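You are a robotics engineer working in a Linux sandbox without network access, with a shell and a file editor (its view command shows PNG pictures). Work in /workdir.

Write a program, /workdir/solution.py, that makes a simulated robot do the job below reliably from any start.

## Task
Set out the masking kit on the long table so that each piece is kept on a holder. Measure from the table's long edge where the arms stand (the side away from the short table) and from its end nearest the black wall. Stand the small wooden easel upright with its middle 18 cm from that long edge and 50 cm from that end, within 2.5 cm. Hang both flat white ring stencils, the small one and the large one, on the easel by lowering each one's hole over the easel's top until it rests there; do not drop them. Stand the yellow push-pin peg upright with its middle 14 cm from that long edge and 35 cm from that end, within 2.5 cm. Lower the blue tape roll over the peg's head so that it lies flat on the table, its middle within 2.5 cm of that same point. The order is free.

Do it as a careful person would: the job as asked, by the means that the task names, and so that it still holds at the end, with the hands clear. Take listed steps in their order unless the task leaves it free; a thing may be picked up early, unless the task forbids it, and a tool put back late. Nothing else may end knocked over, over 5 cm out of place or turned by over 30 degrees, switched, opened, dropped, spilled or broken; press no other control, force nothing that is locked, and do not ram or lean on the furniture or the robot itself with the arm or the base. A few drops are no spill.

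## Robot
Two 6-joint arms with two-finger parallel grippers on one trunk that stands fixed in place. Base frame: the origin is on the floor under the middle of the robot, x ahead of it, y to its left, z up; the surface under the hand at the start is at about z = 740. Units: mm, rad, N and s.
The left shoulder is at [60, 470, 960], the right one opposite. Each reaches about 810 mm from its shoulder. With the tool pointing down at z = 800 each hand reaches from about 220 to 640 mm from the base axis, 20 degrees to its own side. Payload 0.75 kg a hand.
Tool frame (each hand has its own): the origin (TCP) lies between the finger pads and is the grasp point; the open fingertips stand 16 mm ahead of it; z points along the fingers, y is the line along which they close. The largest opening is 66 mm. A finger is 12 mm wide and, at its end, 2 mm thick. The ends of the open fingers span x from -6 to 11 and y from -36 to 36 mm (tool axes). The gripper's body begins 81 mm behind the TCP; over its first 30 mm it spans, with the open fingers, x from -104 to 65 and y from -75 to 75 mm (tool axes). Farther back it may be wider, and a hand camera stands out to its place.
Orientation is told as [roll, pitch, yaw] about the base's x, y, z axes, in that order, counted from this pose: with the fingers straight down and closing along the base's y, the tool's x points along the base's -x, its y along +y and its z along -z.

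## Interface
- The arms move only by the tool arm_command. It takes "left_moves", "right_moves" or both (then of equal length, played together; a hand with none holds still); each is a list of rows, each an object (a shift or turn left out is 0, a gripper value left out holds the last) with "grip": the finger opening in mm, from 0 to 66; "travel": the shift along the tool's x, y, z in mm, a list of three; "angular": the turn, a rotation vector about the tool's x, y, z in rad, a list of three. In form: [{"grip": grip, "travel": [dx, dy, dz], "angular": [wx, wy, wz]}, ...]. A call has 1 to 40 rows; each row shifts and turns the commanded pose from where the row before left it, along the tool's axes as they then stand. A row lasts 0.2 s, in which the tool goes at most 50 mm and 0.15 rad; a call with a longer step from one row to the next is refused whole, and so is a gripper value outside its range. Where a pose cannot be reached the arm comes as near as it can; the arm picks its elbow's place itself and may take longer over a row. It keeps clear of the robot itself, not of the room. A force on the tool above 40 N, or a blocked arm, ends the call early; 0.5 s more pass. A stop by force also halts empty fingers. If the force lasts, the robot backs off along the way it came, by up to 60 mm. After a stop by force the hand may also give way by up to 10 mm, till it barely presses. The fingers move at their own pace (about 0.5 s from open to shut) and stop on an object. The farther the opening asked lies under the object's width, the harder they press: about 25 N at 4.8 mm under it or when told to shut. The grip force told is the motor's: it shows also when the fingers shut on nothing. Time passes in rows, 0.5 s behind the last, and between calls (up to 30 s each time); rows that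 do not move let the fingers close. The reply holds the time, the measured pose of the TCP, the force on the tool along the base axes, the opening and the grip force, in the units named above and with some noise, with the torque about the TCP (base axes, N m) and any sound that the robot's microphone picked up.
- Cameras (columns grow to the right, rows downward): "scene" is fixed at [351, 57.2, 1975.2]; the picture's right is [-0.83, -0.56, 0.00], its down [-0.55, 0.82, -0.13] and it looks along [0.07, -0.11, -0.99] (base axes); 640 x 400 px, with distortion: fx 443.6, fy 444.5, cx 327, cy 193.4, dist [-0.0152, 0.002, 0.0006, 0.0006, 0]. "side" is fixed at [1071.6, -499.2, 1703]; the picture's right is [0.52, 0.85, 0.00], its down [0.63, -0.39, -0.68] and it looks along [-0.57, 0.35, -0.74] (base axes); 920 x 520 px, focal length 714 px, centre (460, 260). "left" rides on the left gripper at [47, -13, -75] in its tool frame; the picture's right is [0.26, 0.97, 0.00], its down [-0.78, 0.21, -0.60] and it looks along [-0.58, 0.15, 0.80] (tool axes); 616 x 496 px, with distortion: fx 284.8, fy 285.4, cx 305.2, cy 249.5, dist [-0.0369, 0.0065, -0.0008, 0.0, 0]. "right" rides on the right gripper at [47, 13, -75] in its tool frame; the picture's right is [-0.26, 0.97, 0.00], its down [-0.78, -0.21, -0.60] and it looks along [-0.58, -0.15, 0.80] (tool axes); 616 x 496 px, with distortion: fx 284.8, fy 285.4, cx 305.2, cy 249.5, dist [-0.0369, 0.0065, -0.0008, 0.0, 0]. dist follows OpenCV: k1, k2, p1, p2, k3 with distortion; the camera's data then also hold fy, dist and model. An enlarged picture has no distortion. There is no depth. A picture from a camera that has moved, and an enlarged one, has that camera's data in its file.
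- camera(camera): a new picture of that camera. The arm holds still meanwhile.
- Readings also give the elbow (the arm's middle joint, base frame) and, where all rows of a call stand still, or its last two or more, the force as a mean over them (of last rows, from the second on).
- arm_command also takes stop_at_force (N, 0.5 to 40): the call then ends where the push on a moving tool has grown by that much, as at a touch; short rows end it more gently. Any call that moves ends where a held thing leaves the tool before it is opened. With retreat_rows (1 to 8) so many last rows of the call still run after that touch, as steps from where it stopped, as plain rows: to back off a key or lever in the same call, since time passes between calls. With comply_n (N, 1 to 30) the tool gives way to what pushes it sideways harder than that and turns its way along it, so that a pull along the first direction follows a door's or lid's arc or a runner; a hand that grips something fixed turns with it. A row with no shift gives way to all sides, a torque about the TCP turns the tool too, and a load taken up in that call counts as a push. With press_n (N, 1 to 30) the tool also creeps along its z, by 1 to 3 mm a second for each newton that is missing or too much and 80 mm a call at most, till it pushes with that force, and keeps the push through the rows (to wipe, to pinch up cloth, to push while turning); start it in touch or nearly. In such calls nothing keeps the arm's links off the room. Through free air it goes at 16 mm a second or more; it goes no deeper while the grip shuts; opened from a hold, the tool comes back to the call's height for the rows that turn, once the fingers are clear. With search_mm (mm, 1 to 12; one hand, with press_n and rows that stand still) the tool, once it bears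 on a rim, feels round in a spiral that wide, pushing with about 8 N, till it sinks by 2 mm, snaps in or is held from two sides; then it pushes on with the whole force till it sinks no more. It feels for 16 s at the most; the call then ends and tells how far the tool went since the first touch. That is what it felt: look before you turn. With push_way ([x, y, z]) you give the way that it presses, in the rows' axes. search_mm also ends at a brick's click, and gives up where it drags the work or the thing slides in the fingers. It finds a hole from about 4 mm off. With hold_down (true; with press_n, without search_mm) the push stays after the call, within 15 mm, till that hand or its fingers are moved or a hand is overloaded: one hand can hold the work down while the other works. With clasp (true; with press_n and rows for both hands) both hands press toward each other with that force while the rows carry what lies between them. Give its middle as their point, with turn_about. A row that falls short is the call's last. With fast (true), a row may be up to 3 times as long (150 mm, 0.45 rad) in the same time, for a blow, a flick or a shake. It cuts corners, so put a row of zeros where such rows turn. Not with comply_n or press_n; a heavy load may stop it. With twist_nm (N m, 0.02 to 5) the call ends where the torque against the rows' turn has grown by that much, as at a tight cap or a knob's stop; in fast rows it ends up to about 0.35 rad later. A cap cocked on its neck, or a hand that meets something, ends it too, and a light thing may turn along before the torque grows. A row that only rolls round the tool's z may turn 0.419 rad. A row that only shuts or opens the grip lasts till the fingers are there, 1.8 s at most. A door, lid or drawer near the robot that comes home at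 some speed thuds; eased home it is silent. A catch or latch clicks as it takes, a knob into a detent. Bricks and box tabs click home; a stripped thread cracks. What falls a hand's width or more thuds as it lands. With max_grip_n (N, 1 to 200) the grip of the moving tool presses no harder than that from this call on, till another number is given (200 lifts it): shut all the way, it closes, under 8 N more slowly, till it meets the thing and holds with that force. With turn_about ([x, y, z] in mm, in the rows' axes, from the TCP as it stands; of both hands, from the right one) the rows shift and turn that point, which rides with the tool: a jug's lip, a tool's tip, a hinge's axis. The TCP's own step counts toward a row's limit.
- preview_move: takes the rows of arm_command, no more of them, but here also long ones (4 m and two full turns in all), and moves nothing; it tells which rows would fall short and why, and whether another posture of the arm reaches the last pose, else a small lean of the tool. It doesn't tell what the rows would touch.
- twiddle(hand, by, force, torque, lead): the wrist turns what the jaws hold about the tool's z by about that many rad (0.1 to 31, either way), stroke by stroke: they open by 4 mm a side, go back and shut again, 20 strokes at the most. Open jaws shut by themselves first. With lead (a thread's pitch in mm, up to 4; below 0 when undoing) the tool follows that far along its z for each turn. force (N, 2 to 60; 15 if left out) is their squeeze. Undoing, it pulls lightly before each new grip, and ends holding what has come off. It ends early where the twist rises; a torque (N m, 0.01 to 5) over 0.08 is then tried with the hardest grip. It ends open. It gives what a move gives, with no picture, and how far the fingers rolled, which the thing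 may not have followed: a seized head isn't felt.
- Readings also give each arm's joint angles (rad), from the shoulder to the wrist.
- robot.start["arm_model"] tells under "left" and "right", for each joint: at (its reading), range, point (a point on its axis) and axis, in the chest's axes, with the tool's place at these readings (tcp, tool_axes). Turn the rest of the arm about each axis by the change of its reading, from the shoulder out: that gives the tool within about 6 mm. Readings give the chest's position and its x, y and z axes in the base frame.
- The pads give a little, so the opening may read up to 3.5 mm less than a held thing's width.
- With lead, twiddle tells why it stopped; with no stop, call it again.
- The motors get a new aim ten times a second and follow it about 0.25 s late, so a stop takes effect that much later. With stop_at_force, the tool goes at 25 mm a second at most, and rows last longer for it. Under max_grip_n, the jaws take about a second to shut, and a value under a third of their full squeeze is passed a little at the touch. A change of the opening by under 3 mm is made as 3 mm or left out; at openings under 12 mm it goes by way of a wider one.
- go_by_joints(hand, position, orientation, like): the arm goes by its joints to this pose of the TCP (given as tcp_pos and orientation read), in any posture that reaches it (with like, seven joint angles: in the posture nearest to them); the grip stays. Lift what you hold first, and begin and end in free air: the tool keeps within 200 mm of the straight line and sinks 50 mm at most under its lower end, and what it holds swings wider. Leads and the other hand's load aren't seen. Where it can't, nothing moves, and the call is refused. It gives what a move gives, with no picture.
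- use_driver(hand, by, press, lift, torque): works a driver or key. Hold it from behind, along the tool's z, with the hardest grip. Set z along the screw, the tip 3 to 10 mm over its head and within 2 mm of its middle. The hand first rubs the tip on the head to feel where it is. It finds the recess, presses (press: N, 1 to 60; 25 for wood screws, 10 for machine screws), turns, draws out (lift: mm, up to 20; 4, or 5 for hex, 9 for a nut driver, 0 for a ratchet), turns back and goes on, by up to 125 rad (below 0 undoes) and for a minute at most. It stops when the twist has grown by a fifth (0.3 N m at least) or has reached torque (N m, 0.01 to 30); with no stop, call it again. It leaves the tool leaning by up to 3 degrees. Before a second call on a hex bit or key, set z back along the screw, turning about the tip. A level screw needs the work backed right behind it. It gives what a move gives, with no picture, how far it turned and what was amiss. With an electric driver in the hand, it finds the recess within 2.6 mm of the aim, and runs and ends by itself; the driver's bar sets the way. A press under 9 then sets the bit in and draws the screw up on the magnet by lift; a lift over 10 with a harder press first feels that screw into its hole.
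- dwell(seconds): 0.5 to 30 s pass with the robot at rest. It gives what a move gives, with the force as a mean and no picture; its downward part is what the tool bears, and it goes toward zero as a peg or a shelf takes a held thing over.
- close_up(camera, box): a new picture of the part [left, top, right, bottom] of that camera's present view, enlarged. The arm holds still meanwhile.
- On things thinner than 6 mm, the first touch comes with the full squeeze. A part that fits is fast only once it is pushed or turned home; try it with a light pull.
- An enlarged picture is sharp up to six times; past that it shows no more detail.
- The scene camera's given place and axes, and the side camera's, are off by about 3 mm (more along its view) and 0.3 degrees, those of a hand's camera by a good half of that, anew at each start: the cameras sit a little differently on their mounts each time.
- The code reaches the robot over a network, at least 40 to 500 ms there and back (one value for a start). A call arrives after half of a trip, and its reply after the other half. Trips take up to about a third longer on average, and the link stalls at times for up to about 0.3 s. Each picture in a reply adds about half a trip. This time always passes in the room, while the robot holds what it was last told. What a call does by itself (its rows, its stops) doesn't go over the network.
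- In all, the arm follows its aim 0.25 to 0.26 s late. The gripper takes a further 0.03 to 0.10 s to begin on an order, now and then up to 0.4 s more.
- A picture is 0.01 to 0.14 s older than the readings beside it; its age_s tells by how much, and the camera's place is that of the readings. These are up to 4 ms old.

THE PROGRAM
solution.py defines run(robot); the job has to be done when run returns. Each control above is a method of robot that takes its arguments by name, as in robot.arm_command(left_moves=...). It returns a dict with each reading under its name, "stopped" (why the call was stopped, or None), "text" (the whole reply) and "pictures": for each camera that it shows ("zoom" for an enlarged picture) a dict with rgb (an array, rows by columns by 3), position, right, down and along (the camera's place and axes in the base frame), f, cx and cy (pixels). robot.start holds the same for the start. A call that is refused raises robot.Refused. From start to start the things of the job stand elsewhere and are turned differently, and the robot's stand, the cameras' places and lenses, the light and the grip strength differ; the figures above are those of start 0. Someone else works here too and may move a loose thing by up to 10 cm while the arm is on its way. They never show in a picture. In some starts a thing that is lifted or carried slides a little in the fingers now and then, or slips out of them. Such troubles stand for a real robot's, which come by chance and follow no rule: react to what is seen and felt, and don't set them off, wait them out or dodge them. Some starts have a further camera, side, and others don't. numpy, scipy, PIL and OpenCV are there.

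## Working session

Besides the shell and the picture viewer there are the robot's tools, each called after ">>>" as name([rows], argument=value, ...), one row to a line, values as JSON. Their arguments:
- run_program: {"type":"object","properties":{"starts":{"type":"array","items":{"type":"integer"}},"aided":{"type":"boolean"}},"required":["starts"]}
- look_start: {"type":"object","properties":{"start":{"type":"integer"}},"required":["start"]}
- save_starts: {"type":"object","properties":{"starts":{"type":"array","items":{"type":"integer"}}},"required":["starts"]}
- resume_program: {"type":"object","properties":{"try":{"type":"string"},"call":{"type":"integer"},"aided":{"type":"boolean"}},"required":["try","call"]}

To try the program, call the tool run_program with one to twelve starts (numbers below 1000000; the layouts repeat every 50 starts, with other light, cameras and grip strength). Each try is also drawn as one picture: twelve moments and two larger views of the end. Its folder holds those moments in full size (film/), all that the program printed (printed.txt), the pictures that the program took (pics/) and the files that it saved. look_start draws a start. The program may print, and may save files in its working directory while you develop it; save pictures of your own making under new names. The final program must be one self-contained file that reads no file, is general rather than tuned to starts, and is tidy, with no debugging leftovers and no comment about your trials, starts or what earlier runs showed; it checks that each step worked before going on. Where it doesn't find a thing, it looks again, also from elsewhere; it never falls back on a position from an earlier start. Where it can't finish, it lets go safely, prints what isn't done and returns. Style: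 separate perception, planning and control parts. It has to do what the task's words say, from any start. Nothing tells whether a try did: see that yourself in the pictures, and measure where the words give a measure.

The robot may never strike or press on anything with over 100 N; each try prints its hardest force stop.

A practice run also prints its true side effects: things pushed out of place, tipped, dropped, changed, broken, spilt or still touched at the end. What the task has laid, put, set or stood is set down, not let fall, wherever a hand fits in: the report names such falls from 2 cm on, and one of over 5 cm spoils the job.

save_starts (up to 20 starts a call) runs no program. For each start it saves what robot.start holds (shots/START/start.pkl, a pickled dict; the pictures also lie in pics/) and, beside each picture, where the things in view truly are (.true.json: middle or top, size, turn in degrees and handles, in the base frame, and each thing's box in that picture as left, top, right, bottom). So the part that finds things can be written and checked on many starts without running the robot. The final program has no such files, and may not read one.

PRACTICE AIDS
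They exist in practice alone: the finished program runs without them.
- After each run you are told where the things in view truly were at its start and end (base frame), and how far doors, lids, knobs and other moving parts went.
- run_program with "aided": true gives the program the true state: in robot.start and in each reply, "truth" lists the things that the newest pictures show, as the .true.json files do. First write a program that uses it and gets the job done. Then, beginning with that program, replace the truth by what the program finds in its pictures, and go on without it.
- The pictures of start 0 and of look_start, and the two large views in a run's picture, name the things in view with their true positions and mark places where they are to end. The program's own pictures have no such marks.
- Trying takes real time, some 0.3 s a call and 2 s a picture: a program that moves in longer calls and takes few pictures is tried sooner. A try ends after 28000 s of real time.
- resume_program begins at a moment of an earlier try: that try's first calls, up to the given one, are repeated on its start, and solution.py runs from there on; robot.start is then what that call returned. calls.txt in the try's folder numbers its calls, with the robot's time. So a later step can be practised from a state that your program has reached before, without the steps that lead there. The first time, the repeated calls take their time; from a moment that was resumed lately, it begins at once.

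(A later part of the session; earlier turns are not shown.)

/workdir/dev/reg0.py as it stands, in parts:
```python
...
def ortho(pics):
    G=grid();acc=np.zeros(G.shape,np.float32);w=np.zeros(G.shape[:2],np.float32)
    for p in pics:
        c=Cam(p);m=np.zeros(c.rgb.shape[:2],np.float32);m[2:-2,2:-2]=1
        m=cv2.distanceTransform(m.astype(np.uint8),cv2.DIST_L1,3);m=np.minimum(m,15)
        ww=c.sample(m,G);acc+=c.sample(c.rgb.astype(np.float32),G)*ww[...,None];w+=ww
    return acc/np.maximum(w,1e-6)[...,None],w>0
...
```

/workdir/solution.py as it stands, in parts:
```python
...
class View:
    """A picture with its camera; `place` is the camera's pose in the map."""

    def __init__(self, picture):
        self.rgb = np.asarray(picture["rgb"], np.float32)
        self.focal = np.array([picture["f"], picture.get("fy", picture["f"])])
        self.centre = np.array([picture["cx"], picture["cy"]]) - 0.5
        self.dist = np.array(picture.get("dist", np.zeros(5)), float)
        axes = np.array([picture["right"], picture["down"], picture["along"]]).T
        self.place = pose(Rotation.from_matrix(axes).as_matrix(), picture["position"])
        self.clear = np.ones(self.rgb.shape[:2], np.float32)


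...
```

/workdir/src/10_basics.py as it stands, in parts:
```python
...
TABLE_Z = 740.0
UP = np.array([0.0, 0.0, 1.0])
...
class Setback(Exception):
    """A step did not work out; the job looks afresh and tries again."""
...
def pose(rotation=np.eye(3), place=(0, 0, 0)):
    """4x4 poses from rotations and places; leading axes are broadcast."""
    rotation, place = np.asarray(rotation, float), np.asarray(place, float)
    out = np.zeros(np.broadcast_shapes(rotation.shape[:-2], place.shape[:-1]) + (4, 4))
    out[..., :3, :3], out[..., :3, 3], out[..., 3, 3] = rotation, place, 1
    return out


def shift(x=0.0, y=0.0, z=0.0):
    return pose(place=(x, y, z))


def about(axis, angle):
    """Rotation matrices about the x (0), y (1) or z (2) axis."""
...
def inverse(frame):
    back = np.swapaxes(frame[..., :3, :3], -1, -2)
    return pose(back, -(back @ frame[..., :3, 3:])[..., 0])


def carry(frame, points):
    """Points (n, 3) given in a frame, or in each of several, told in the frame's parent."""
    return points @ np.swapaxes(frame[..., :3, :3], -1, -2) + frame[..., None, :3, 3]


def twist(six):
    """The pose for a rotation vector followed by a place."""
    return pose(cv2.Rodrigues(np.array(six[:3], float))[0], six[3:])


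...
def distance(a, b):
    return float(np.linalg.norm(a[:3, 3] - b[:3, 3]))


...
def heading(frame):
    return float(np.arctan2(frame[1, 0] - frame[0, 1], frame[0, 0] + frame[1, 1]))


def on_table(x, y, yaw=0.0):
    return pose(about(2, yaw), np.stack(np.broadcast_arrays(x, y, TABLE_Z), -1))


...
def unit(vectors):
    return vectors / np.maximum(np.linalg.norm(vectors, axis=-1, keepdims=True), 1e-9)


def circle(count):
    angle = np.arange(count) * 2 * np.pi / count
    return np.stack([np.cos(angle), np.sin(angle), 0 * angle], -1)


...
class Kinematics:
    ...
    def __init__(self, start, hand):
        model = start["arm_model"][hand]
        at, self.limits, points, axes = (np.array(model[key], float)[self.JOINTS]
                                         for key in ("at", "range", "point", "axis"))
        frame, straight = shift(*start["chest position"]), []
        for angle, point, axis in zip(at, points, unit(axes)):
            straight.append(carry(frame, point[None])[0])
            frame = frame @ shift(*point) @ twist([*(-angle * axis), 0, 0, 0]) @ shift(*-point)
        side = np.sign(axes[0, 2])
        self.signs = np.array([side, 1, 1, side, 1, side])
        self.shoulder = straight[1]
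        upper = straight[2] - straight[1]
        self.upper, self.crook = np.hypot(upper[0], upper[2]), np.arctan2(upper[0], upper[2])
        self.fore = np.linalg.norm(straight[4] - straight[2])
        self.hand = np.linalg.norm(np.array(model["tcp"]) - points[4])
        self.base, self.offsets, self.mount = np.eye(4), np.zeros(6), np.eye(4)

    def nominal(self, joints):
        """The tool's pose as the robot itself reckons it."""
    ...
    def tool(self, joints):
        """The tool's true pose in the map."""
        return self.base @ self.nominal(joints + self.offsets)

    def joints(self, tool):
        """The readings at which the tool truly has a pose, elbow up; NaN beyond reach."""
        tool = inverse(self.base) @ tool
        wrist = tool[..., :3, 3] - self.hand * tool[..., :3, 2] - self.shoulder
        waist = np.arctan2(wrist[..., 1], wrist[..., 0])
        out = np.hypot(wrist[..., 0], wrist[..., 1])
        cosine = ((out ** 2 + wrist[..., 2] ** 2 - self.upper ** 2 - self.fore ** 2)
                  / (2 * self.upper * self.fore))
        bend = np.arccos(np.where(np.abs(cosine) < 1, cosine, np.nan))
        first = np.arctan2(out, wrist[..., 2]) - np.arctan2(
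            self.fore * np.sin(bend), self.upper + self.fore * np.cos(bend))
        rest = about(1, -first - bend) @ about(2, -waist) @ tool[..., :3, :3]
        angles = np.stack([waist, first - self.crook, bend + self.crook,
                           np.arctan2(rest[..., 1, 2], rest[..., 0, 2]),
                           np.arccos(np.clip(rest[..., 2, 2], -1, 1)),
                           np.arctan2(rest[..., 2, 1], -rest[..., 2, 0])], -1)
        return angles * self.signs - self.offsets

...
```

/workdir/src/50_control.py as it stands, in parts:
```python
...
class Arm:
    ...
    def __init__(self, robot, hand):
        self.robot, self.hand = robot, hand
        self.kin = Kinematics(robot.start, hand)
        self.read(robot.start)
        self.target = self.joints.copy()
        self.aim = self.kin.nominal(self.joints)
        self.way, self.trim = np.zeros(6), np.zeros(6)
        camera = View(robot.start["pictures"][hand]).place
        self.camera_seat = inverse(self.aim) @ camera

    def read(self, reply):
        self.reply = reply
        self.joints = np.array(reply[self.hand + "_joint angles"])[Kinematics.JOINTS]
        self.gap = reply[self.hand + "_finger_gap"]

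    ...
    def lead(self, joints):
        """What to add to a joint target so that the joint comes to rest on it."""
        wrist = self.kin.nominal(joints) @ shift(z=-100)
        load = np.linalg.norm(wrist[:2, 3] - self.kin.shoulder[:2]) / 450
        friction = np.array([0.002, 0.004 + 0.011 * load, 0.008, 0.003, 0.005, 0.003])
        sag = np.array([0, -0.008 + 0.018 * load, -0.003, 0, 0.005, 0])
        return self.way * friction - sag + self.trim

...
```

>>> run_program(starts=[1,7])

```text
start 1: the program ran to its end; ended at 119 s after 67 calls; force stops 0; side effects: none; picture: runs/006_start1/film.png
truly, at the start (base frame, mm): mini easel middle [606.0, 126.0, 810.0], turned -159.0 degrees; long table far end top [705.0, 5.0, 740.0], turned -90.0 degrees; circle stencil middle [360.0, 111.0, 742.0], turned 180.0 degrees; circle stencil middle [365.0, 260.0, 742.0], turned 180.0 degrees; canvas riser middle [552.0, -265.0, 755.0], turned -111.0 degrees; masking tape roll middle [412.0, -369.0, 752.0], turned -47.0 degrees; paint cup middle [660.0, 850.0, 783.0], turned -25.0 degrees
truly, at the end (base frame, mm): mini easel middle [606.0, 126.0, 810.0], turned -159.0 degrees; long table far end top [705.0, 5.0, 740.0], turned -90.0 degrees; circle stencil middle [360.0, 111.0, 742.0], turned 180.0 degrees; circle stencil middle [365.0, 260.0, 742.0], turned 180.0 degrees; canvas riser middle [552.0, -265.0, 755.0], turned -111.0 degrees; masking tape roll middle [412.0, -369.0, 752.0], turned -47.0 degrees

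start 7: the program ran to its end; ended at 110 s after 68 calls; force stops 0; side effects: none; picture: runs/006_start7/film.png
truly, at the start (base frame, mm): mini easel middle [585.0, -28.0, 810.0], turned 54.0 degrees; long table far end top [705.0, 5.0, 740.0], turned -90.0 degrees; circle stencil middle [360.0, 111.0, 742.0], turned 180.0 degrees; circle stencil middle [365.0, 260.0, 742.0], turned 180.0 degrees; canvas riser middle [542.0, -142.0, 755.0], turned -72.0 degrees; masking tape roll middle [401.0, -268.0, 752.0], turned 108.0 degrees
truly, at the end (base frame, mm): mini easel middle [585.0, -28.0, 810.0], turned 54.0 degrees; long table far end top [705.0, 5.0, 740.0], turned -90.0 degrees; circle stencil middle [360.0, 111.0, 742.0], turned 180.0 degrees; circle stencil middle [365.0, 260.0, 742.0], turned 180.0 degrees; canvas riser middle [542.0, -142.0, 755.0], turned -72.0 degrees; masking tape roll middle [401.0, -268.0, 752.0], turned 108.0 degrees
```

```bash
cd /workdir && grep -v '^left_\|^right_\|^chest' runs/006_start1/log.txt | tr -s ' ' | head -70
```

```text
park left 1.5 [ 3.9 17.1 6.9 0. -6.5 -0. ] [ 1.4 0. -7.1] None
park right 4.7 [ 2. 13.3 8.7 3. -6.6 -2. ] [ 1.1 0.5 -6.5] None
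time: 4.7
go left 9.8 [-2.5 3.9 11.1 3. -6.7 2. ] [-1.6 1.4 -4.6] None
go left 14.6 [-0.8 7.5 9. 2. -1.3 1. ] [-2. 1.4 -6.7] None
 settle left 16.0 [ 0.2 7.5 2. 2. -8.3 -4. ] [ 0.5 -0.8 -4. ] None
 settle left 17.0 [ 0.2 7.5 -3. -0. 5.7 5. ] [-0.4 0.2 -3. ] None
 settle left 18.0 [ 0.2 3.5 -3. -0. 5.7 1. ] [-0.3 0.1 -1. ] None
 settle left 18.9 [ 0.2 -3.5 8. 3. -4.3 -13. ] [-1.4 0.2 -0.7] None
 down left 20.9 [ 0.2 -16. 7. 2. -4.8 -13. ] [-0.6 -0.1 5.9] None
 up left 22.9 [ 0.2 0.5 2. -2. -2.3 -2. ] [ 0. 0.3 -0.8] None
go left 26.8 [ 1.6 -14.2 8.2 -5. -6.7 3. ] [-0.8 0.2 6.2] None
 settle left 28.3 [ 1.6 -1.2 0.2 5. -1.7 -12. ] [-0.9 -1.4 0.9] None
 settle left 29.3 [ 1.6 1.8 -5.8 -3. 5.3 7. ] [-0.1 -0.8 0.7] None
 settle left 30.3 [ -0.4 1.8 10.2 -5. -10.7 -5. ] [ 0.1 1.1 -4. ] None
 settle left 31.4 [-0.4 1.8 -3.8 9. 7.3 0. ] [-0.9 -0.5 -0.4] None
 down left 33.2 [-0.4 -2.4 -4.4 5. 5. 3. ] [ 0. -0.5 2.6] None
 up left 35.1 [-0.4 8.8 -3.8 7. 9.3 0. ] [-1. -0. -4.9] None
go left 45.1 [-5.1 -2.4 -2.1 7. 0.4 -1. ] [1.4 0.6 2. ] None
go left 48.2 [ 0.6 11.2 -5.8 7. 0.7 2. ] [-0.4 -2. -3.1] None
 settle left 49.6 [ 0.6 3.2 1.2 -2. 2.7 0. ] [-0.5 0.8 -1.6] None
 settle left 50.6 [ 0.6 -0.8 1.2 -2. 2.7 0. ] [-0.5 0.8 0. ] None
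 settle left 50.6 [ 0.6 -0.8 1.2 -2. 2.7 0. ] [-0.5 0.8 0. ] None
 settle left 50.6 [ 0.6 -0.8 1.2 -2. 2.7 0. ] [-0.5 0.8 0. ] None
 down left 52.7 [ 0.6 -16.2 2.7 -3. -1.4 -0. ] [0.4 0.1 6.1] None
 up left 54.8 [-1.4 -7.8 1.2 -3. 0.7 -1. ] [0.7 1. 2.9] None
go left 60.5 [-0.8 -7.2 -1.9 -2. 10.2 2. ] [-0.7 1. 3.4] None
park left 63.9 [ 0.9 15.1 8.9 2. -4.5 -0. ] [ 0.4 -0.6 -7.1] None
go right 66.6 [-1.1 8.8 7. -3. -1.5 3. ] [-1.2 -1.8 -5.2] None
go right 71.4 [ 0.2 11.6 6.4 -3. -1.8 3. ] [-1.2 -1.3 -7.8] None
 settle right 72.7 [ 3.2 10.6 2.4 3. -3.8 -2. ] [-1.3 1.6 -5.9] None
 settle right 73.7 [ 1.2 1.6 -0.6 -0. -0.8 0. ] [-0.1 0.6 -0.5] None
 settle right 73.7 [ 1.2 1.6 -0.6 -0. -0.8 0. ] [-0.1 0.6 -0.5] None
 settle right 73.7 [ 1.2 1.6 -0.6 -0. -0.8 0. ] [-0.1 0.6 -0.5] None
 down right 75.7 [-3.8 -4. -6.6 3. 5.8 -6. ] [ 1.7 -0.6 3.9] None
 up right 77.7 [-3.8 -0.4 6.4 2. -1.8 -7. ] [-0.4 -2.1 -1.9] None
go right 81.5 [-3.6 -6.7 0.6 -0. 3.4 2. ] [ 1. -2.1 3.5] None
 settle right 82.9 [ 0.4 -1.7 -4.4 2. -0.6 -4. ] [0.5 1.1 2.9] None
 settle right 83.9 [ 0.4 -1.7 7.6 7. -7.6 -4. ] [-1.1 0.5 -1.2] None
 settle right 84.9 [ 0.4 0.3 -1.4 -10. 4.4 2. ] [ 0.4 -1.1 -0.1] None
 settle right 85.9 [ 0.4 3.3 -6.4 5. 4.4 2. ] [-0. 1.2 0.1] None
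 down right 87.6 [ 0.4 1.1 -3.9 7. 6. 2. ] [-0.7 0.8 0.2] None
 up right 89.4 [ 0.4 10.3 -1.4 3. 1.4 3. ] [-0.4 0.5 -5.9] None
go right 99.4 [-2.4 2.6 -0.6 5. -3.1 -3. ] [ 0.8 0.3 -1.2] None
go right 102.5 [ 1.5 9.6 -3.8 7. 0.3 6. ] [-1. 1.9 -3. ] None
 settle right 103.9 [ 1.5 4.6 -2.8 -7. 3.3 -1. ] [ 0.6 -0.4 -1.1] None
 settle right 104.9 [ 1.5 -1.4 1.2 2. 0.3 -3. ] [-1. 0.4 0.3] None
 settle right 105.9 [-0.5 -1.4 1.2 5. -1.7 -1. ] [-0.6 0.5 0.2] None
 settle right 105.9 [-0.5 -1.4 1.2 5. -1.7 -1. ] [-0.6 0.5 0.2] None
 down right 107.9 [-0.5 -7.9 -4.3 5. 0.3 2. ] [0.5 1.7 4.4] None
 up right 109.9 [-0.5 4.6 -2.8 3. 1.3 2. ] [-0. 0.6 -1.2] None
go right 115.6 [-1.7 -0.4 2. 7. 0.5 -3. ] [-0.6 -0.3 -0.6] None
park right 119.0 [ 5. 11.3 8.7 -5. -4.6 3. ] [ 0.2 0.6 -5.9] None
```

```bash
cd /workdir && python3 - <<'EOF' 2>&1 | grep -v -i warn
import sys; sys.path.insert(0,'/workdir/dev')
import reg0
from reg0 import *
rows=[]
for run,ex,ey in (('004_start0',225,-460),('006_start1',325,-460),('004_start2',225,-410),('006_start7',325,-460)):
    o=pickle.load(open(f'/workdir/runs/{run}/out.pkl','rb'))
    x,y=np.meshgrid(np.arange(-70,90,1.),np.arange(-70,1000,1.),indexing='ij');G1=np.stack([x+ex,y+ey,0*x+740],-1)
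    y,x=np.meshgrid(np.arange(-70,90,1.),np.arange(-70,600,1.),indexing='ij');G2=np.stack([x+ex,y+ey,0*x+740],-1)
    G=np.concatenate([G1,G2],1);reg0.grid=lambda:G
    M,m=ortho(o['map']);M[70,::20]=(255,0,0);M[70,1::20]=(255,0,0);rows.append(M)
cv2.imwrite('/workdir/viz/a.png',np.vstack(rows)[...,::-1].astype(np.uint8))
EOF
```

```text
(no output)
```

View /workdir/viz/a.png

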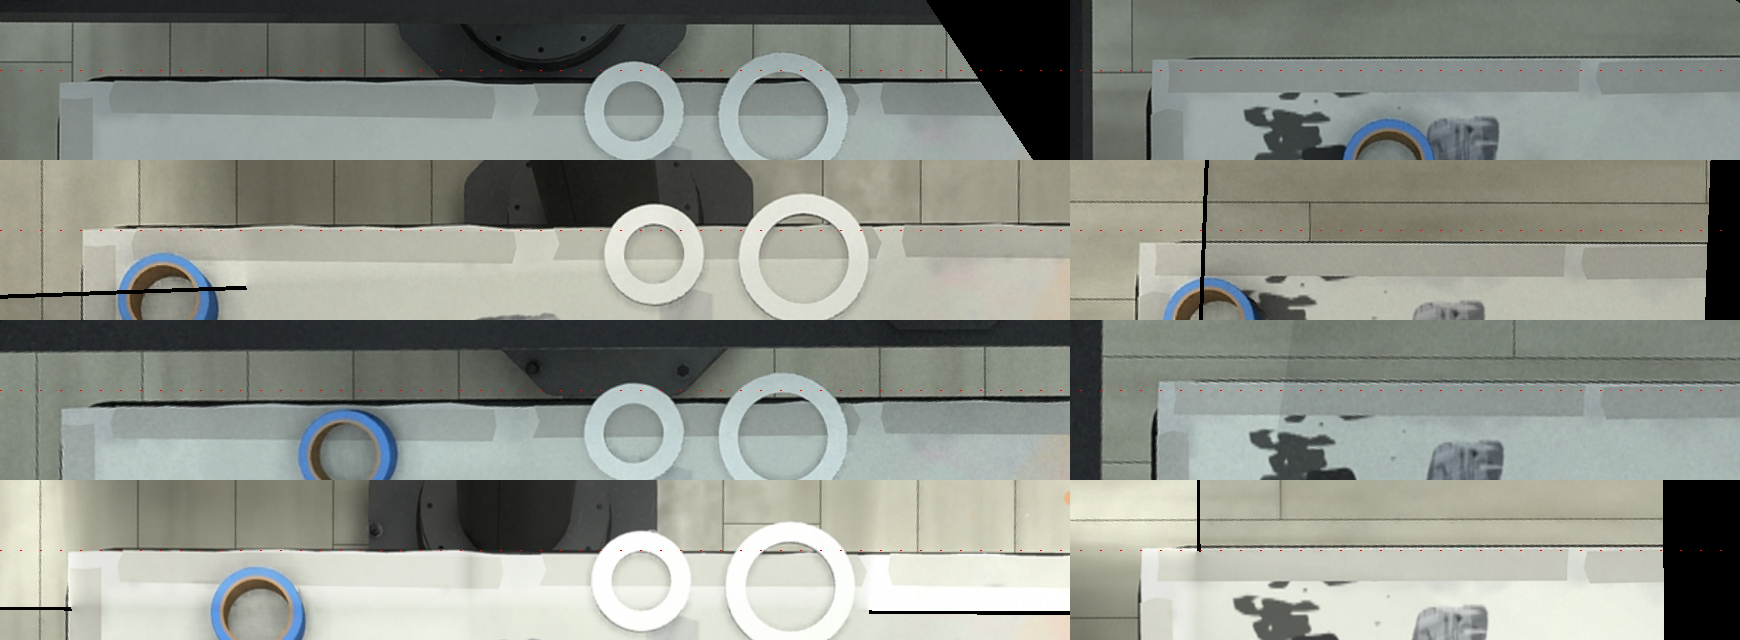

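```bash
cd /workdir && cat > src/15_models.py <<'EOF'

# ======================================================================================
# Models of the kit and of the gripper
# ======================================================================================

class Shape:
    """A thing's build in its own frame (origin under its middle, z up): outline samples for
    the cameras and a filling of balls (x, y, z, radius) for the planner."""

    def __init__(self, name, colour, contrast, is_round):
        self.name, self.colour, self.contrast, self.is_round = name, colour, contrast, is_round
        self.far, self.near, self.tangent, self.outward = np.zeros((4, 0, 3))
        self.girth, self.balls = np.zeros(0), np.zeros((0, 4))

    def add_samples(self, far, near, tangent, outward, girth):
        far, near, tangent, outward = np.broadcast_arrays(far, near, tangent, outward)
        self.far, self.near = np.vstack([self.far, far]), np.vstack([self.near, near])
        self.tangent = np.vstack([self.tangent, tangent])
        self.outward = np.vstack([self.outward, outward])
        self.girth = np.r_[self.girth, np.full(len(far), girth)]

    def add_rod(self, a, b, radius, count):
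        points = np.linspace(a, b, count + 2)[1:-1]
        for side in (1, -1):
            self.add_samples(points, points, side * unit(np.subtract(b, a)), np.zeros(3), radius)
        self.add_balls(np.linspace(a, b, 25), radius)

    def add_rim(self, far, near, count, hole=False):
        """A round edge: (radius, height) of the circle that makes the outline on the side
        away from the camera, and of the one that does on the side towards it."""
        out = circle(count)
        self.add_samples(out * far[0] + UP * far[1], out * near[0] + UP * near[1],
                         np.cross(UP, out), -out if hole else out, 0)

    def add_board(self, low, high):
        corners = np.array([[low[0], low[1], 0], [high[0], low[1], 0],
                            [high[0], high[1], 0], [low[0], high[1], 0]], float)
        for a, b in zip(corners, np.roll(corners, -1, 0)):
            points = np.linspace(a, b, int(np.linalg.norm(b - a) / 8) + 2)[1:-1]
            self.add_samples(points + UP * high[2], points + UP * low[2], unit(b - a),
                             np.cross(unit(b - a), UP), 0)
        spans = (np.linspace(a + 2, b - 2, n) for a, b, n in zip(low, high, (13, 4, 1)))
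        self.add_balls(list(itertools.product(*spans)), 3)

    def add_balls(self, centres, radius):
        self.balls = np.vstack([self.balls, np.c_[centres, np.full(len(centres), radius)]])

    @property
    def radius(self):
        return (np.hypot(*self.balls.T[:2]) + self.balls[:, 3]).max()

    @property
    def height(self):
        return (self.balls[:, 2] + self.balls[:, 3]).max()

    def balls_at(self, frame):
        return np.c_[carry(frame, self.balls[:, :3]), self.balls[:, 3]]

    def outline(self, frames, eye):
        """Outline points and their outward ways as seen from `eye`, in the thing's frame."""
        sight = carry(inverse(frames), eye[None]) - self.far
        is_rod = self.girth[:, None] > 0
        outward = np.where(is_rod, unit(np.cross(self.tangent, sight)), self.outward)
        facing = (sight * self.outward).sum(-1, keepdims=True) * sight[..., 2:] > 0
        return np.where(facing, self.near, self.far) + self.girth[:, None] * outward, outward


LEGS = np.array([[[41, -37, 1], [8, 0, 141]], [[-41, -37, 1], [-8, 0, 141]],
                 [[0, 48, 1], [0, 2, 137]]], float)
LEG_RADIUS = 3.8
LEDGE = np.array([[-50, -50, 35], [50, -26, 40]], float)
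RING_WALL, RING_THICKNESS = 20.0, 4.0
TAPE_BORE, TAPE_RADIUS, TAPE_HEIGHT = 32.0, 45.0, 24.0


def make_easel():
    easel = Shape("easel", "warm", 0.2, False)
    for foot, top in LEGS:
        easel.add_rod(foot, top, LEG_RADIUS, 14)
    easel.add_board(*LEDGE)
    return easel


def make_ring(name, bore):
    ring = Shape(name, "bright", 0.035, True)
    ring.bore = bore
    for radius, hole in ((bore + RING_WALL, False), (bore, True)):
        ring.add_rim((radius, RING_THICKNESS), (radius, RING_THICKNESS), 48, hole)
    for radius in (bore + 2, bore + RING_WALL / 2, bore + RING_WALL - 2):
        ring.add_balls(circle(36) * radius + UP * 2, 2)
    return ring


def make_peg():
    peg = Shape("peg", "yellow", 0.2, True)
    peg.add_rim((11, 30), (12, 0), 40)
    peg.add_balls([[0, 0, 12], [0, 0, 18]], 12)
    return peg


def make_tape():
    tape = Shape("tape roll", "blue", 0.2, True)
    tape.add_rim((TAPE_RADIUS, TAPE_HEIGHT), (TAPE_RADIUS, 0), 48)
    tape.add_rim((TAPE_BORE + 3, TAPE_HEIGHT), (TAPE_BORE + 3, TAPE_HEIGHT), 48, hole=True)
    for height in (6.5, 17.5):
        tape.add_balls(circle(24) * 38.5 + UP * height, 6.5)
    return tape


EASEL, PEG, TAPE = make_easel(), make_peg(), make_tape()
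LARGE_RING, SMALL_RING = make_ring("large ring", 45.0), make_ring("small ring", 30.0)
RINGS = (LARGE_RING, SMALL_RING)
KIT = (EASEL, PEG, TAPE) + RINGS

# Where things are to stand: (from the long edge, from the end).
EASEL_MARK, PEG_MARK = (180.0, 500.0), (140.0, 350.0)

FULL_OPENING = 66.0
FINGERTIP, FINGERTIP_WIDTH = np.array([3.3, 0, 16.0]), 9.5
# Cuts across a finger: (z, least x, most x, thickness).
FINGER_CUTS = ((16, -2, 8.5, 2.5), (0, -6, 14, 9), (-20, -13, 20, 19), (-40, -22, 27, 28),
               (-54, -26, 29, 30), (-76, -19, 21, 30))
# The black stand that the arms are mounted on: (front x, top z).
STAND_FRONT, STAND_TOP = 188.0, 862.0


def box_corners(xs, ys, zs):
    return np.array(list(itertools.product(xs, ys, zs)), float)


def finger_corners(opening):
    """Corner points of the two fingers, in tool axes."""
    finger = np.vstack([box_corners((left, right), (opening / 2, opening / 2 + thickness), [z])
                        for z, left, right, thickness in FINGER_CUTS])
    return [finger, finger * [1, -1, 1]]


def gripper_corners(opening):
    """Convex parts of the gripper: fingers, rail, bracket, hand camera and wrist."""
    rail = np.vstack([box_corners((-19, 22), (-77, 77), (-102, -74)),
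                      box_corners((-36, 33), (-40, 40), (-104, -96))])
    bracket = np.vstack([box_corners([x], (-22, 22), [z]) for x, z in (
        (-100, -94), (-111, -112), (-111, -123), (-73, -139), (-25, -135), (-25, -85))])
    return finger_corners(opening) + [rail, bracket, box_corners((20, 66), (-35, 35), (-94, -70)),
                                      box_corners((-32, 32), (-32, 32), (-235, -100))]

EOF
cat > src/20_view.py <<'EOF'

# ======================================================================================
# Perception: pictures, the table and the hands' true poses
# ======================================================================================

class View:
    """A picture with its camera; `place` is the camera's pose in the map."""

    def __init__(self, picture):
        self.rgb = np.asarray(picture["rgb"], np.float32)
        self.focal = np.array([picture["f"], picture.get("fy", picture["f"])])
        self.centre = np.array([picture["cx"], picture["cy"]]) - 0.5
        self.dist = np.array(picture.get("dist", np.zeros(5)), float)
        axes = np.array([picture["right"], picture["down"], picture["along"]]).T
        self.place = pose(Rotation.from_matrix(axes).as_matrix(), picture["position"])
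        self.clear = np.pad(np.ones(np.subtract(self.rgb.shape[:2], 4), np.float32), 2)
        self.channels = {}

    @property
    def eye(self):
        return self.place[:3, 3]

    def project(self, points):
        local = (points - self.eye) @ self.place[:3, :3]
        x, y = np.moveaxis(local[..., :2] / np.maximum(local[..., 2:], 1.0), -1, 0)
        k1, k2, p1, p2, _ = self.dist
        r2 = np.minimum(x * x + y * y, 4)
        stretch = 1 + r2 * (k1 + r2 * k2)
        u = x * stretch + 2 * p1 * x * y + p2 * (r2 + 2 * x * x)
        v = y * stretch + 2 * p2 * x * y + p1 * (r2 + 2 * y * y)
        return np.clip(np.stack([u, v], -1) * self.focal + self.centre, -3000, 3000)

    def pixel_size(self, points):
        """How many mm a pixel covers at these points."""
        return np.maximum((points - self.eye) @ self.place[:3, 2], 1.0) / self.focal[0]

    def hide(self, points, margin):
        """Marks the part of the picture that a convex body covers."""
        hull = cv2.convexHull(self.project(points).astype(np.int32))
        cv2.fillConvexPoly(self.clear, hull, 0)
        cv2.polylines(self.clear, [hull], True, 0, 2 * margin)

    def channel(self, colour):
        """A log picture in which things of that colour stand out, whatever the exposure."""
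        if colour not in self.channels:
            r, g, b = np.moveaxis(np.log(cv2.GaussianBlur(self.rgb, (0, 0), 0.7) + 12), -1, 0)
            self.channels[colour] = {
                "bright": (r + g + b) / 3, "warm": np.minimum(r - b, 0.9), "blue": b - r,
                "yellow": np.clip(np.minimum(r, g) - b, 0.4, 1.0)}[colour]
        return self.channels[colour]


def sample(image, pixels):
    """Interpolated values of an image at pixel places (n, m, 2); 0 outside of it."""
    pixels = np.asarray(pixels, np.float32)
    return cv2.remap(image, pixels[..., 0], pixels[..., 1], cv2.INTER_LINEAR, borderValue=0)


def masked_blur(image, mask, sigma):
    weight = cv2.GaussianBlur(mask, (0, 0), sigma)
    return cv2.GaussianBlur(image * mask, (0, 0), sigma) / np.maximum(weight, 1e-3)


def peak_offset(before, at, after):
    """Where the parabola through three values has its top, counted from the middle one."""
    return np.clip(0.5 * (after - before) / np.maximum(2 * at - before - after, 1e-9), -0.5, 0.5)


class TableMap:
    """The table top's fine pattern, seen from straight above."""

    CELL, PATCH = 1.5, 14
    AREA = ((120, 960), (-680, 680))

    def __init__(self, views):
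        x, y = np.meshgrid(*(np.arange(*span, self.CELL) for span in self.AREA), indexing="ij")
        self.points = np.stack([x, y, np.full_like(x, TABLE_Z)], -1)
        layers = [self.flatten(view) for view in views]
        weights = [np.minimum(cv2.distanceTransform(seen.astype(np.uint8), cv2.DIST_L1, 3), 20)
                   for _, seen in layers]
        self.pattern = (sum(layer[0] * weight for layer, weight in zip(layers, weights))
                        / np.maximum(sum(weights), 1e-3))
        self.seen = sum(weights) > 0
        self.bare = self.seen.copy()

    def flatten(self, view):
        """A view's pattern laid on the table's plane, and where it is to be trusted."""
        pixels = view.project(self.points)
        drop = view.eye[2] - TABLE_Z
        seen = ((sample(view.clear, pixels) > 0.99)
                & (np.linalg.norm(self.points - view.eye, axis=-1) < 3 * drop))
        grey, mask = sample(view.channel("bright"), pixels), seen.astype(np.float32)
        return (masked_blur(grey, mask, 0.9) - masked_blur(grey, mask, 6)) * mask, seen

    def leave_out(self, shape, frame, eye):
        """Keeps what a thing covers in the map out of later matching."""
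        covered = np.zeros(self.bare.shape, np.uint8)
        for *centre, radius in shape.balls_at(frame):
            spot = eye + (centre - eye) * (TABLE_Z - eye[2]) / (centre[2] - eye[2])
            row, column = (spot - self.points[0, 0])[:2] / self.CELL
            cv2.circle(covered, (int(column), int(row)), int((radius + 7) / self.CELL), 1, -1)
        self.bare &= covered == 0

    def match(self, view, reach):
        """Rays of a view (camera axes) and the map points that they show, looked for within
        `reach` mm of where the view's place puts them."""
        pattern, seen = self.flatten(view)
        half, far = self.PATCH, self.PATCH + int(reach / self.CELL)
        whole = cv2.blur((seen & self.bare).astype(np.float32), (2 * half + 1,) * 2) > 0.95
        detail = cv2.cornerMinEigenVal(pattern, 2 * half - 7, 3) * whole
        detail[:far], detail[-far - 1:], detail[:, :far], detail[:, -far - 1:] = 0, 0, 0, 0
        corners = (detail == cv2.dilate(detail, np.ones((13, 13)))) & (detail > 2e-6)
        assumed, found = [], []
        for i, j in np.argwhere(corners)[np.argsort(-detail[corners])[:150]]:
            fit = cv2.matchTemplate(self.pattern[i - far:i + far + 1, j - far:j + far + 1],
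                                    pattern[i - half:i + half + 1, j - half:j + half + 1],
                                    cv2.TM_CCOEFF_NORMED)
            a, b = np.unravel_index(fit.argmax(), fit.shape)
            if fit[a, b] > 0.6 and 0 < min(a, b) and max(a, b) < len(fit) - 1:
                moved = np.array([a + peak_offset(*fit[a - 1:a + 2, b]),
                                  b + peak_offset(*fit[a, b - 1:b + 2])]) - (far - half)
                assumed.append(self.points[i, j])
                found.append(self.points[i, j, :2] + self.CELL * moved)
        if len(found) >= 12:
            assumed, found = np.array(assumed), np.array(found)
            _, agree = cv2.findHomography(assumed[:, :2].copy(), found, cv2.RANSAC,
                                          1.5 + reach / 25)
            if agree is not None and agree.sum() >= 12:
                agree = agree.ravel() > 0
                return (assumed[agree] - view.eye) @ view.place[:3, :3], found[agree]
        return None

    def find_corner(self, hand_views):
        """The table's corner as a frame: x runs away from the long edge, y away from the end.
        Lines on the floor shift from view to view, so each edge is the outermost straight
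        line that the map and the hands' views show at the same place."""
        layers = [self.flatten(view) for view in hand_views]
        shown = []
        for axis in (0, 1):
            in_map = edge_cells(self.pattern, self.seen, axis)
            looks = sum(seen & self.seen for _, seen in layers)
            agree = sum(edge_cells(pattern, seen, axis) & in_map for pattern, seen in layers)
            shown.append(((agree / np.maximum(looks, 1)).astype(np.float32),
                          (looks > 0).astype(np.float32)))

        def profile(axis, yaw, across, along):
            grid = np.stack(np.meshgrid(across, along, [0], indexing="ij"), -1)[:, :, 0]
            spots = (grid if axis == 0 else grid[..., [1, 0, 2]]) @ about(2, yaw).T
            cells = ((spots - self.points[0, 0]) / self.CELL)[..., 1::-1]
            agree, looked = (sample(image, cells).sum(1) for image in shown[axis])
            return agree / np.maximum(looked, 0.3 * len(along))

        def outermost(across, share):
            first = np.flatnonzero(share > 0.5)
            if not len(first):
                raise Setback("an edge of the table is not to be seen")
            window = slice(max(first[0] - 3, 0), first[0] + 7)
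            return np.average(across[window], weights=share[window] ** 2)

        xs, ys = (np.arange(*span, 1.0) for span in self.AREA)
        front = np.arange(-350, 350, 2.0)
        yaw = max(np.arange(-0.2, 0.2, 0.002),
                  key=lambda angle: (np.diff(profile(0, angle, xs, front)) ** 2).sum())
        edge = outermost(xs, profile(0, yaw, xs, front))
        end = outermost(ys, profile(1, yaw, ys, np.arange(edge + 20, edge + 400, 2.0)))
        return on_table(0, 0, yaw) @ shift(edge, end)


def edge_cells(pattern, seen, axis):
    """Map cells on or beside an edge that lies across the given axis."""
    smooth = cv2.blur(pattern, (9, 1) if axis == 0 else (1, 9))
    slope = np.abs(np.gradient(smooth, axis=axis))
    around = cv2.dilate(slope, np.ones((7, 1) if axis == 0 else (1, 7)))
    crest = (slope > 0.008) & (slope > 0.7 * around)
    return (cv2.dilate(crest.astype(np.uint8), np.ones((3, 3))) > 0) & seen


def landing_errors(place, rays, spots):
    """How far rays from a camera meet the table from the spots where they should."""
    ways = rays @ place[:3, :3].T
    return (place[:2, 3] + ways[:, :2] * (TABLE_Z - place[2, 3]) / ways[:, 2:] - spots).ravel()


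def register(table_map, view):
    """Corrects a hand view's place by the table's pattern; gives the last matches, or None."""
    for reach in (60, 12, 5):
        matches = table_map.match(view, reach)
        if matches is None:
            return None
        fit = least_squares(lambda x: landing_errors(view.place @ twist(x), *matches),
                            np.zeros(6), loss="soft_l1", f_scale=0.5, x_scale=[0.01] * 3 + [1] * 3)
        view.place = view.place @ twist(fit.x)
    return matches if len(matches[0]) >= 20 else None


def calibrate(arms, sightings):
    """Fits the robot's pose in the map, the joints' zero errors and the cameras' mounts to
    sightings (arm, joint readings, matches). Gives each sighting's median error in mm."""
    each = [0.05] * 6 + [0.003] * 3 + [1.8] * 3
    spread = np.array([0.006] * 3 + [10, 10, 4] + each * len(arms))

    def errors(x):
        values = x * spread
        base = on_table(500, 0) @ twist(values[:6]) @ inverse(on_table(500, 0))
        for arm, own in zip(arms, values[6:].reshape(len(arms), -1)):
            arm.kin.base, arm.kin.offsets, arm.kin.mount = base, own[:6], twist(own[6:])
        return [landing_errors(arm.kin.camera(joints), *matches)
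                for arm, joints, matches in sightings]

    def residuals(x):
        return np.concatenate([x] + [np.arcsinh(e) * np.sqrt(24 / len(e)) for e in errors(x)])

    fit = least_squares(residuals, np.zeros(len(spread)))
    return [float(np.median(np.abs(e))) for e in errors(fit.x)]

EOF
cat > src/30_things.py <<'EOF'

# ======================================================================================
# Perception: the things
# ======================================================================================

@dataclass
class Sighting:
    frame: np.ndarray   # the thing's pose
    support: float      # share of its visible outline that the pictures bear out
    visible: float      # share of its outline that is in view


# How far a fit may turn (rad) and shift (mm) a thing from the guess, in the thing's axes.
STANDING = (0.01, 0.01, 0.5, 30, 30, 1.5)
LOOSE = (0.3, 0.3, 0.3, 10, 10, 10)


def outline_scores(shape, frames, view, step):
    """For each pose, how well the thing's colour ends at its outline (0 to 1)."""
    scores = []
    for some in np.array_split(frames, len(frames) // 1500 + 1):
        points, outward = shape.outline(some, view.eye)
        inner, outer = (view.project(carry(some, points + way * step * outward)) for way in (-1, 1))
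        image = view.channel(shape.colour)
        clear = sample(view.clear, inner) * sample(view.clear, outer)
        rise = np.clip((sample(image, inner) - sample(image, outer)) / shape.contrast / 2, -1, 1)
        scores.append((rise * clear).sum(1) / np.maximum(clear.sum(1), 0.5 * clear.shape[1]))
    return np.concatenate(scores)


def find_edges(shape, frame, view, reach):
    """Looks across the outline for the thing's true edge, up to `reach` mm away. Gives the
    points in the thing's frame, their normals and edge pixels, and which are found and visible."""
    points, outward = shape.outline(frame, view.eye)
    world = carry(frame, points)
    pixels, size = view.project(world), view.pixel_size(world)
    normal = unit(view.project(carry(frame, points + shape.tangent)) - pixels)[:, ::-1] * [1, -1]
    normal *= np.sign(((view.project(carry(frame, points + outward)) - pixels) * normal)
                      .sum(-1, keepdims=True))
    pace = np.maximum(0.5, 0.35 / size)
    half = int(np.median(np.maximum(reach / size, 2) / pace)) + 4
    steps = np.arange(-half, half + 1)
    line = pixels[:, None] + (pace[:, None] * steps)[..., None] * normal[:, None]
    values, clear = sample(view.channel(shape.colour), line), sample(view.clear, line) > 0.99
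    fall = (values[:, :-6] + values[:, 1:-5] + values[:, 2:-4]
            - values[:, 4:-2] - values[:, 5:-1] - values[:, 6:]) / 3
    fall *= clear[:, :-6] & clear[:, 6:]
    crest = (fall[:, 1:-1] >= fall[:, :-2]) & (fall[:, 1:-1] >= fall[:, 2:])
    merit = np.minimum(fall[:, 1:-1], 4 * shape.contrast) * (1 - 0.6 * np.abs(steps[4:-4]) / half)
    best, rows = (merit * crest).argmax(1) + 1, np.arange(len(points))
    offset = steps[3:-3][best] + peak_offset(*(fall[rows, best + k] for k in (-1, 0, 1)))
    visible = clear[:, half - 3] & clear[:, half + 3]
    found = visible & crest[rows, best - 1] & (fall[rows, best] > 0.6 * shape.contrast)
    return points, normal, pixels + (offset * pace)[:, None] * normal, found, visible


def fit_pose(shape, guess, views, freedom=STANDING, reaches=(8, 5, 3, 2)):
    """Moves a guessed pose until the thing's outline lies on its edges in the pictures."""
    freedom = np.array(freedom) * [1, 1, 1e-3 if shape.is_round else 1, 1, 1, 1]
    change = np.zeros(6)

    def misses(frame, view, points, normal, edge):
        world = carry(frame, points)
        size = view.pixel_size(world)
        return ((view.project(world) - edge) * normal).sum(-1) * size / np.maximum(size, 0.7)

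    for reach in reaches:
        edges = []
        for view in views:
            *parts, found, _ = find_edges(shape, guess @ twist(change * freedom), view, reach)
            edges.append((view, *(part[found] for part in parts)))

        def residuals(x, edges=edges, scale=reach / 3):
            frame = guess @ twist(x * freedom)
            off = np.concatenate([misses(frame, *edge) for edge in edges])
            return np.r_[0.5 * np.sign(off) * scale * np.sqrt(np.log1p((off / scale) ** 2)), x]

        change = least_squares(residuals, change, max_nfev=12).x
    frame, borne, seen = guess @ twist(change * freedom), 0, 0
    for view in views:
        *parts, found, visible = find_edges(shape, frame, view, 2)
        borne += (found & (np.abs(misses(frame, view, *parts)) < 1.6)).sum()
        seen += visible.sum()
    return Sighting(frame, borne / max(seen, 1), seen / len(shape.far) / len(views))


def search_table(shape, view, area, count=3):
    """The likeliest poses of a thing that stands on the table within `area`."""
    pitch = 4.0
    x, y = np.meshgrid(*(np.arange(*span, pitch) for span in area), indexing="ij")
    worth = np.ones(x.shape, bool)
    if shape.colour != "bright":
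        level = LEDGE[1, 2] if shape is EASEL else shape.height
        pixels = view.project(np.stack([x, y, np.full_like(x, TABLE_Z + level)], -1))
        tint = sample(view.channel(shape.colour), pixels)
        patches = cv2.morphologyEx(cv2.blur(tint, (2, 2)), cv2.MORPH_TOPHAT, np.ones((13, 13)))
        disc = cv2.getStructuringElement(cv2.MORPH_ELLIPSE, (int(2 * shape.radius / pitch) | 1,) * 2)
        strong = patches > max(1.5 * shape.contrast, 0.6 * patches.max())
        worth = cv2.dilate(strong.astype(np.uint8), disc) > 0
    yaws = [0.0] if shape.is_round else np.arange(0, 2 * np.pi, np.pi / 18)
    frames = np.concatenate([on_table(x[worth], y[worth], yaw) for yaw in yaws])
    if not len(frames):
        return []
    scores, best = outline_scores(shape, frames, view, 3.5), []
    while len(best) < count and scores.max() > 0.15:
        best.append(frames[scores.argmax()])
        alike = ((np.linalg.norm(frames[:, :3, 3] - best[-1][:3, 3], axis=1) < 15)
                 & (frames[:, :3, 0] @ best[-1][:3, 0] > 0.8))
        scores[alike] = 0
    return best

EOF
python3 - <<'EOF'
import re
s=open('/workdir/src/10_basics.py').read()
s=s.replace('''        self.base, self.offsets, self.mount = np.eye(4), np.zeros(6), np.eye(4)
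''','''        self.base, self.offsets, self.mount = np.eye(4), np.zeros(6), np.eye(4)
        self.seat = inverse(self.nominal(at)) @ View(start["pictures"][hand]).place
''')
s=s.replace('''    def joints(self, tool):''','''    def camera(self, joints):
        """The hand camera's true pose in the map."""
        return self.tool(joints) @ self.mount @ self.seat

    def joints(self, tool):''')
open('/workdir/src/10_basics.py','w').write(s)
s=open('/workdir/src/50_control.py').read()
s=s.replace('''        camera = View(robot.start["pictures"][hand]).place
        self.camera_seat = inverse(self.aim) @ camera
''','')
s=s.replace("[0.002, 0.004 + 0.011 * load, 0.008, 0.003, 0.005, 0.003]","[0.002, 0.008 + 0.011 * load, 0.008, 0.002, 0.003, 0.002]").replace("[0, -0.008 + 0.018 * load, -0.003, 0, 0.005, 0]","[0, -0.006 + 0.016 * load, 0, 0, 0.003, 0]")
open('/workdir/src/50_control.py','w').write(s)
EOF
cat > dev/t_scene.py <<'EOF'
import sys,pickle,json,time,glob
exec(''.join(open(f'/workdir/src/{n}.py').read() for n in ('10_basics','15_models','20_view','30_things')))
np.set_printoptions(suppress=True,linewidth=200,precision=1)
def truth(i):
    T={}
    for f in glob.glob(f'/workdir/shots/{i}/pics/*.true.json'):
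        for t in json.load(open(f))['things']:
            if 'centre' in t and t['centre'][1]<600:
                T[{'mini easel':EASEL,'canvas riser':PEG,'masking tape roll':TAPE}.get(t['name']) or (LARGE_RING if t['size'][0]>120 else SMALL_RING)]=t
    return T
if __name__=='__main__':
  for i in range(30):
    s=pickle.load(open(f'/workdir/shots/{i}/start.pkl','rb'));v=View(s['pictures']['scene']);T=truth(i);line=f'{i:2d}';t0=time.time()
    for sh in KIT:
        c=search_table(sh,v,((190,800),(-560,520)));f=[fit_pose(sh,g,[v]) for g in c]
        if not f: line+=' | none';continue
        k=int(np.argmax([x.support for x in f]));b=f[k];d=b.frame[:2,3]-T[sh]['centre'][:2]
        oth=max([x.support for x in f if distance(x.frame,b.frame)>10],default=0)
        line+=f' | {k} {b.support:.2f}/{oth:.2f} {d[0]:3.0f} {d[1]:3.0f}'
        if sh is EASEL: line+=f' {(np.degrees(heading(b.frame))-T[sh]["yaw"]+180)%360-180:4.0f}'
    print(line,round(time.time()-t0,1))
EOF
python3 dev/t_scene.py
```

```text
 0 | 0 0.39/0.19 -93 -419   78 | 0 0.62/0.00   7  -9 | 0 0.97/0.00   6 -11 | 0 0.83/0.66   7  -8 | 0 0.99/0.65   6  -8 6.1
 1 | 0 0.81/0.42  -8  14   -1 | 0 1.00/0.00  -7  14 | 0 1.00/0.00  -8  13 | 0 1.00/0.61 -10  13 | 0 1.00/0.56 -11  13 7.2
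 2 | 0 0.40/0.09 -157 -297   97 | 0 0.72/0.00   8  -5 | 0 1.00/0.00   9  -8 | 0 1.00/0.68   7  -7 | 0 0.98/0.60   7  -7 5.1
 3 | 0 0.85/0.41   0   1   -2 | 0 0.53/0.00   3   4 | 0 1.00/0.17   3  -0 | 0 0.97/0.55   3  -2 | 0 0.99/0.56   2  -1 8.0
 4 | 0 0.38/0.32 -79 -545    6 | 0 1.00/0.00  -1  -2 | 0 1.00/0.00  -2  -3 | 0 0.99/0.57  -2  -1 | 0 1.00/0.59  -3  -1 5.8
 5 | 0 0.73/0.49   2  -0   -3 | 0 0.62/0.20   3   0 | 0 0.99/0.14   3  -2 | 0 0.99/0.58   3  -2 | 0 0.99/0.54   2  -2 10.7
 6 | 0 0.36/0.29 -203 -378   -1 | 0 1.00/0.00   0  -2 | 0 1.00/0.00   2  -1 | 0 1.00/0.65   2  -2 | 0 1.00/0.60   1  -1 6.4
 7 | 0 0.82/0.44  -1  -3    1 | 0 0.55/0.12  -1  -1 | 0 1.00/0.00  -5  -1 | 0 1.00/0.50  -3  -1 | 0 0.95/0.53  -4  -0 10.0
 8 | 0 0.35/0.34 -309 -272 -129 | 0 0.68/0.00   3   2 | 0 0.65/0.16   3   0 | 0 0.61/0.57   5  -0 | 0 0.99/0.50   4  -1 6.5
 9 | 0 0.71/0.43   1  -9    0 | 0 0.82/0.00   1  -9 | 0 1.00/0.18   2  -9 | 0 1.00/0.47   2  -9 | 0 1.00/0.69   1  -8 8.9
10 | 0 0.73/0.45  -0   4    1 | 0 0.88/0.28  -2   3 | 0 1.00/0.23   0   5 | 1 0.68/0.62   1   6 | 0 0.92/0.54   1   6 8.6
11 | 2 0.34/0.30 -85 -464  -53 | 0 0.60/0.00  -1   4 | 0 0.96/0.00  -1   3 | 0 1.00/0.57  -4   1 | 0 1.00/0.57  -4   1 6.6
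12 | 0 0.39/0.33 -241 -354  -79 | 0 0.68/0.00  -8  -3 | 0 1.00/0.00 -10  -5 | 0 0.91/0.58  -9  -3 | 0 1.00/0.59  -9  -3 6.7
13 | 0 0.75/0.41   1  -4   -0 | 0 1.00/0.00   5  -4 | 0 1.00/0.00   5  -4 | 0 0.81/0.59   3  -6 | 0 1.00/0.62   3  -5 8.1
14 | 0 0.74/0.44  -3  -9   -1 | 0 0.62/0.15   0  -8 | 0 0.98/0.00  -1 -10 | 0 0.93/0.55  -4  -9 | 0 1.00/0.49  -4  -9 8.4
15 | 0 0.39/0.32 -212 -570 -156 | 0 0.55/0.00   5   1 | 0 1.00/0.00   5   0 | 0 1.00/0.56   2   0 | 0 1.00/0.58   3   0 5.8
16 | 0 0.20/0.20 -173 -361   -9 | 0 0.78/0.00  -2   6 | 0 0.96/0.20  -1   6 | 0 1.00/0.55  -0   4 | 0 0.99/0.52  -1   4 6.4
17 | 0 0.82/0.44   2   4   -0 | 0 1.00/0.00   2   3 | 0 1.00/0.00   4   3 | 0 0.95/0.51   1   2 | 0 1.00/0.52   1   3 7.5
18 | 0 0.76/0.47   4   5   -1 | 0 1.00/0.00   3   3 | 0 0.96/0.00   4   2 | 0 1.00/0.55   2   4 | 0 1.00/0.62   2   3 8.0
19 | 0 0.39/0.34 -218 -456   92 | 0 1.00/0.00   4   8 | 0 1.00/0.00   5   8 | 0 0.99/0.64   5   8 | 0 1.00/0.64   4   8 5.4
20 | 0 0.39/0.32 -199 -433  102 | 0 0.50/0.30   9   9 | 0 0.90/0.00   8   8 | 0 1.00/0.50   7   4 | 0 1.00/0.56   7   5 6.6
21 | 0 0.73/0.30 -10   3   -2 | 0 0.53/0.00  -8   2 | 0 1.00/0.16  -9  -0 | 0 1.00/0.60 -10   3 | 0 0.97/0.58 -11   2 8.6
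22 | 0 0.76/0.47  -1  -0   -0 | 0 0.65/0.00   2   2 | 0 0.98/0.00  -0  -1 | 0 1.00/0.65   1  -0 | 1 0.56/0.50 169 -115 7.4
23 | 0 0.81/0.45   2  -4   -2 | 0 0.75/0.00   0  -6 | 0 1.00/0.00   0  -5 | 0 0.90/0.54  -0  -4 | 0 1.00/0.54  -0  -4 8.1
24 | 0 0.77/0.42  -7  -3   -0 | 0 1.00/0.00  -6  -5 | 0 1.00/0.00  -5  -5 | 0 1.00/0.67  -6  -5 | 0 1.00/0.57  -7  -5 8.2
25 | 2 0.39/0.36 -10 -261  -20 | 0 0.75/0.20  -4   6 | 0 1.00/0.10  -4   7 | 0 0.82/0.56  -6  10 | 0 1.00/0.60  -6   9 6.2
26 | 0 0.71/0.46  -2  -4    0 | 0 0.57/0.00  -2  -2 | 0 0.96/0.12  -4  -2 | 0 1.00/0.56  -7  -4 | 0 1.00/0.55  -6  -3 8.0
27 | 0 0.70/0.36  -1   3   -1 | 0 1.00/0.00  -1   2 | 0 0.98/0.08   1   5 | 0 1.00/0.61  -3   1 | 0 0.96/0.60  -2   2 7.5
28 | 0 0.38/0.34 -217 -360   63 | 0 1.00/0.00   1   4 | 0 1.00/0.00   1   3 | 0 1.00/0.54  -3   6 | 0 1.00/0.49  -3   6 6.2
29 | 0 0.72/0.35  -3  -3   -0 | 0 0.70/0.00  -1  -5 | 0 1.00/0.00  -2  -5 | 0 0.93/0.57  -6  -5 | 0 1.00/0.57  -5  -4 8.4
```

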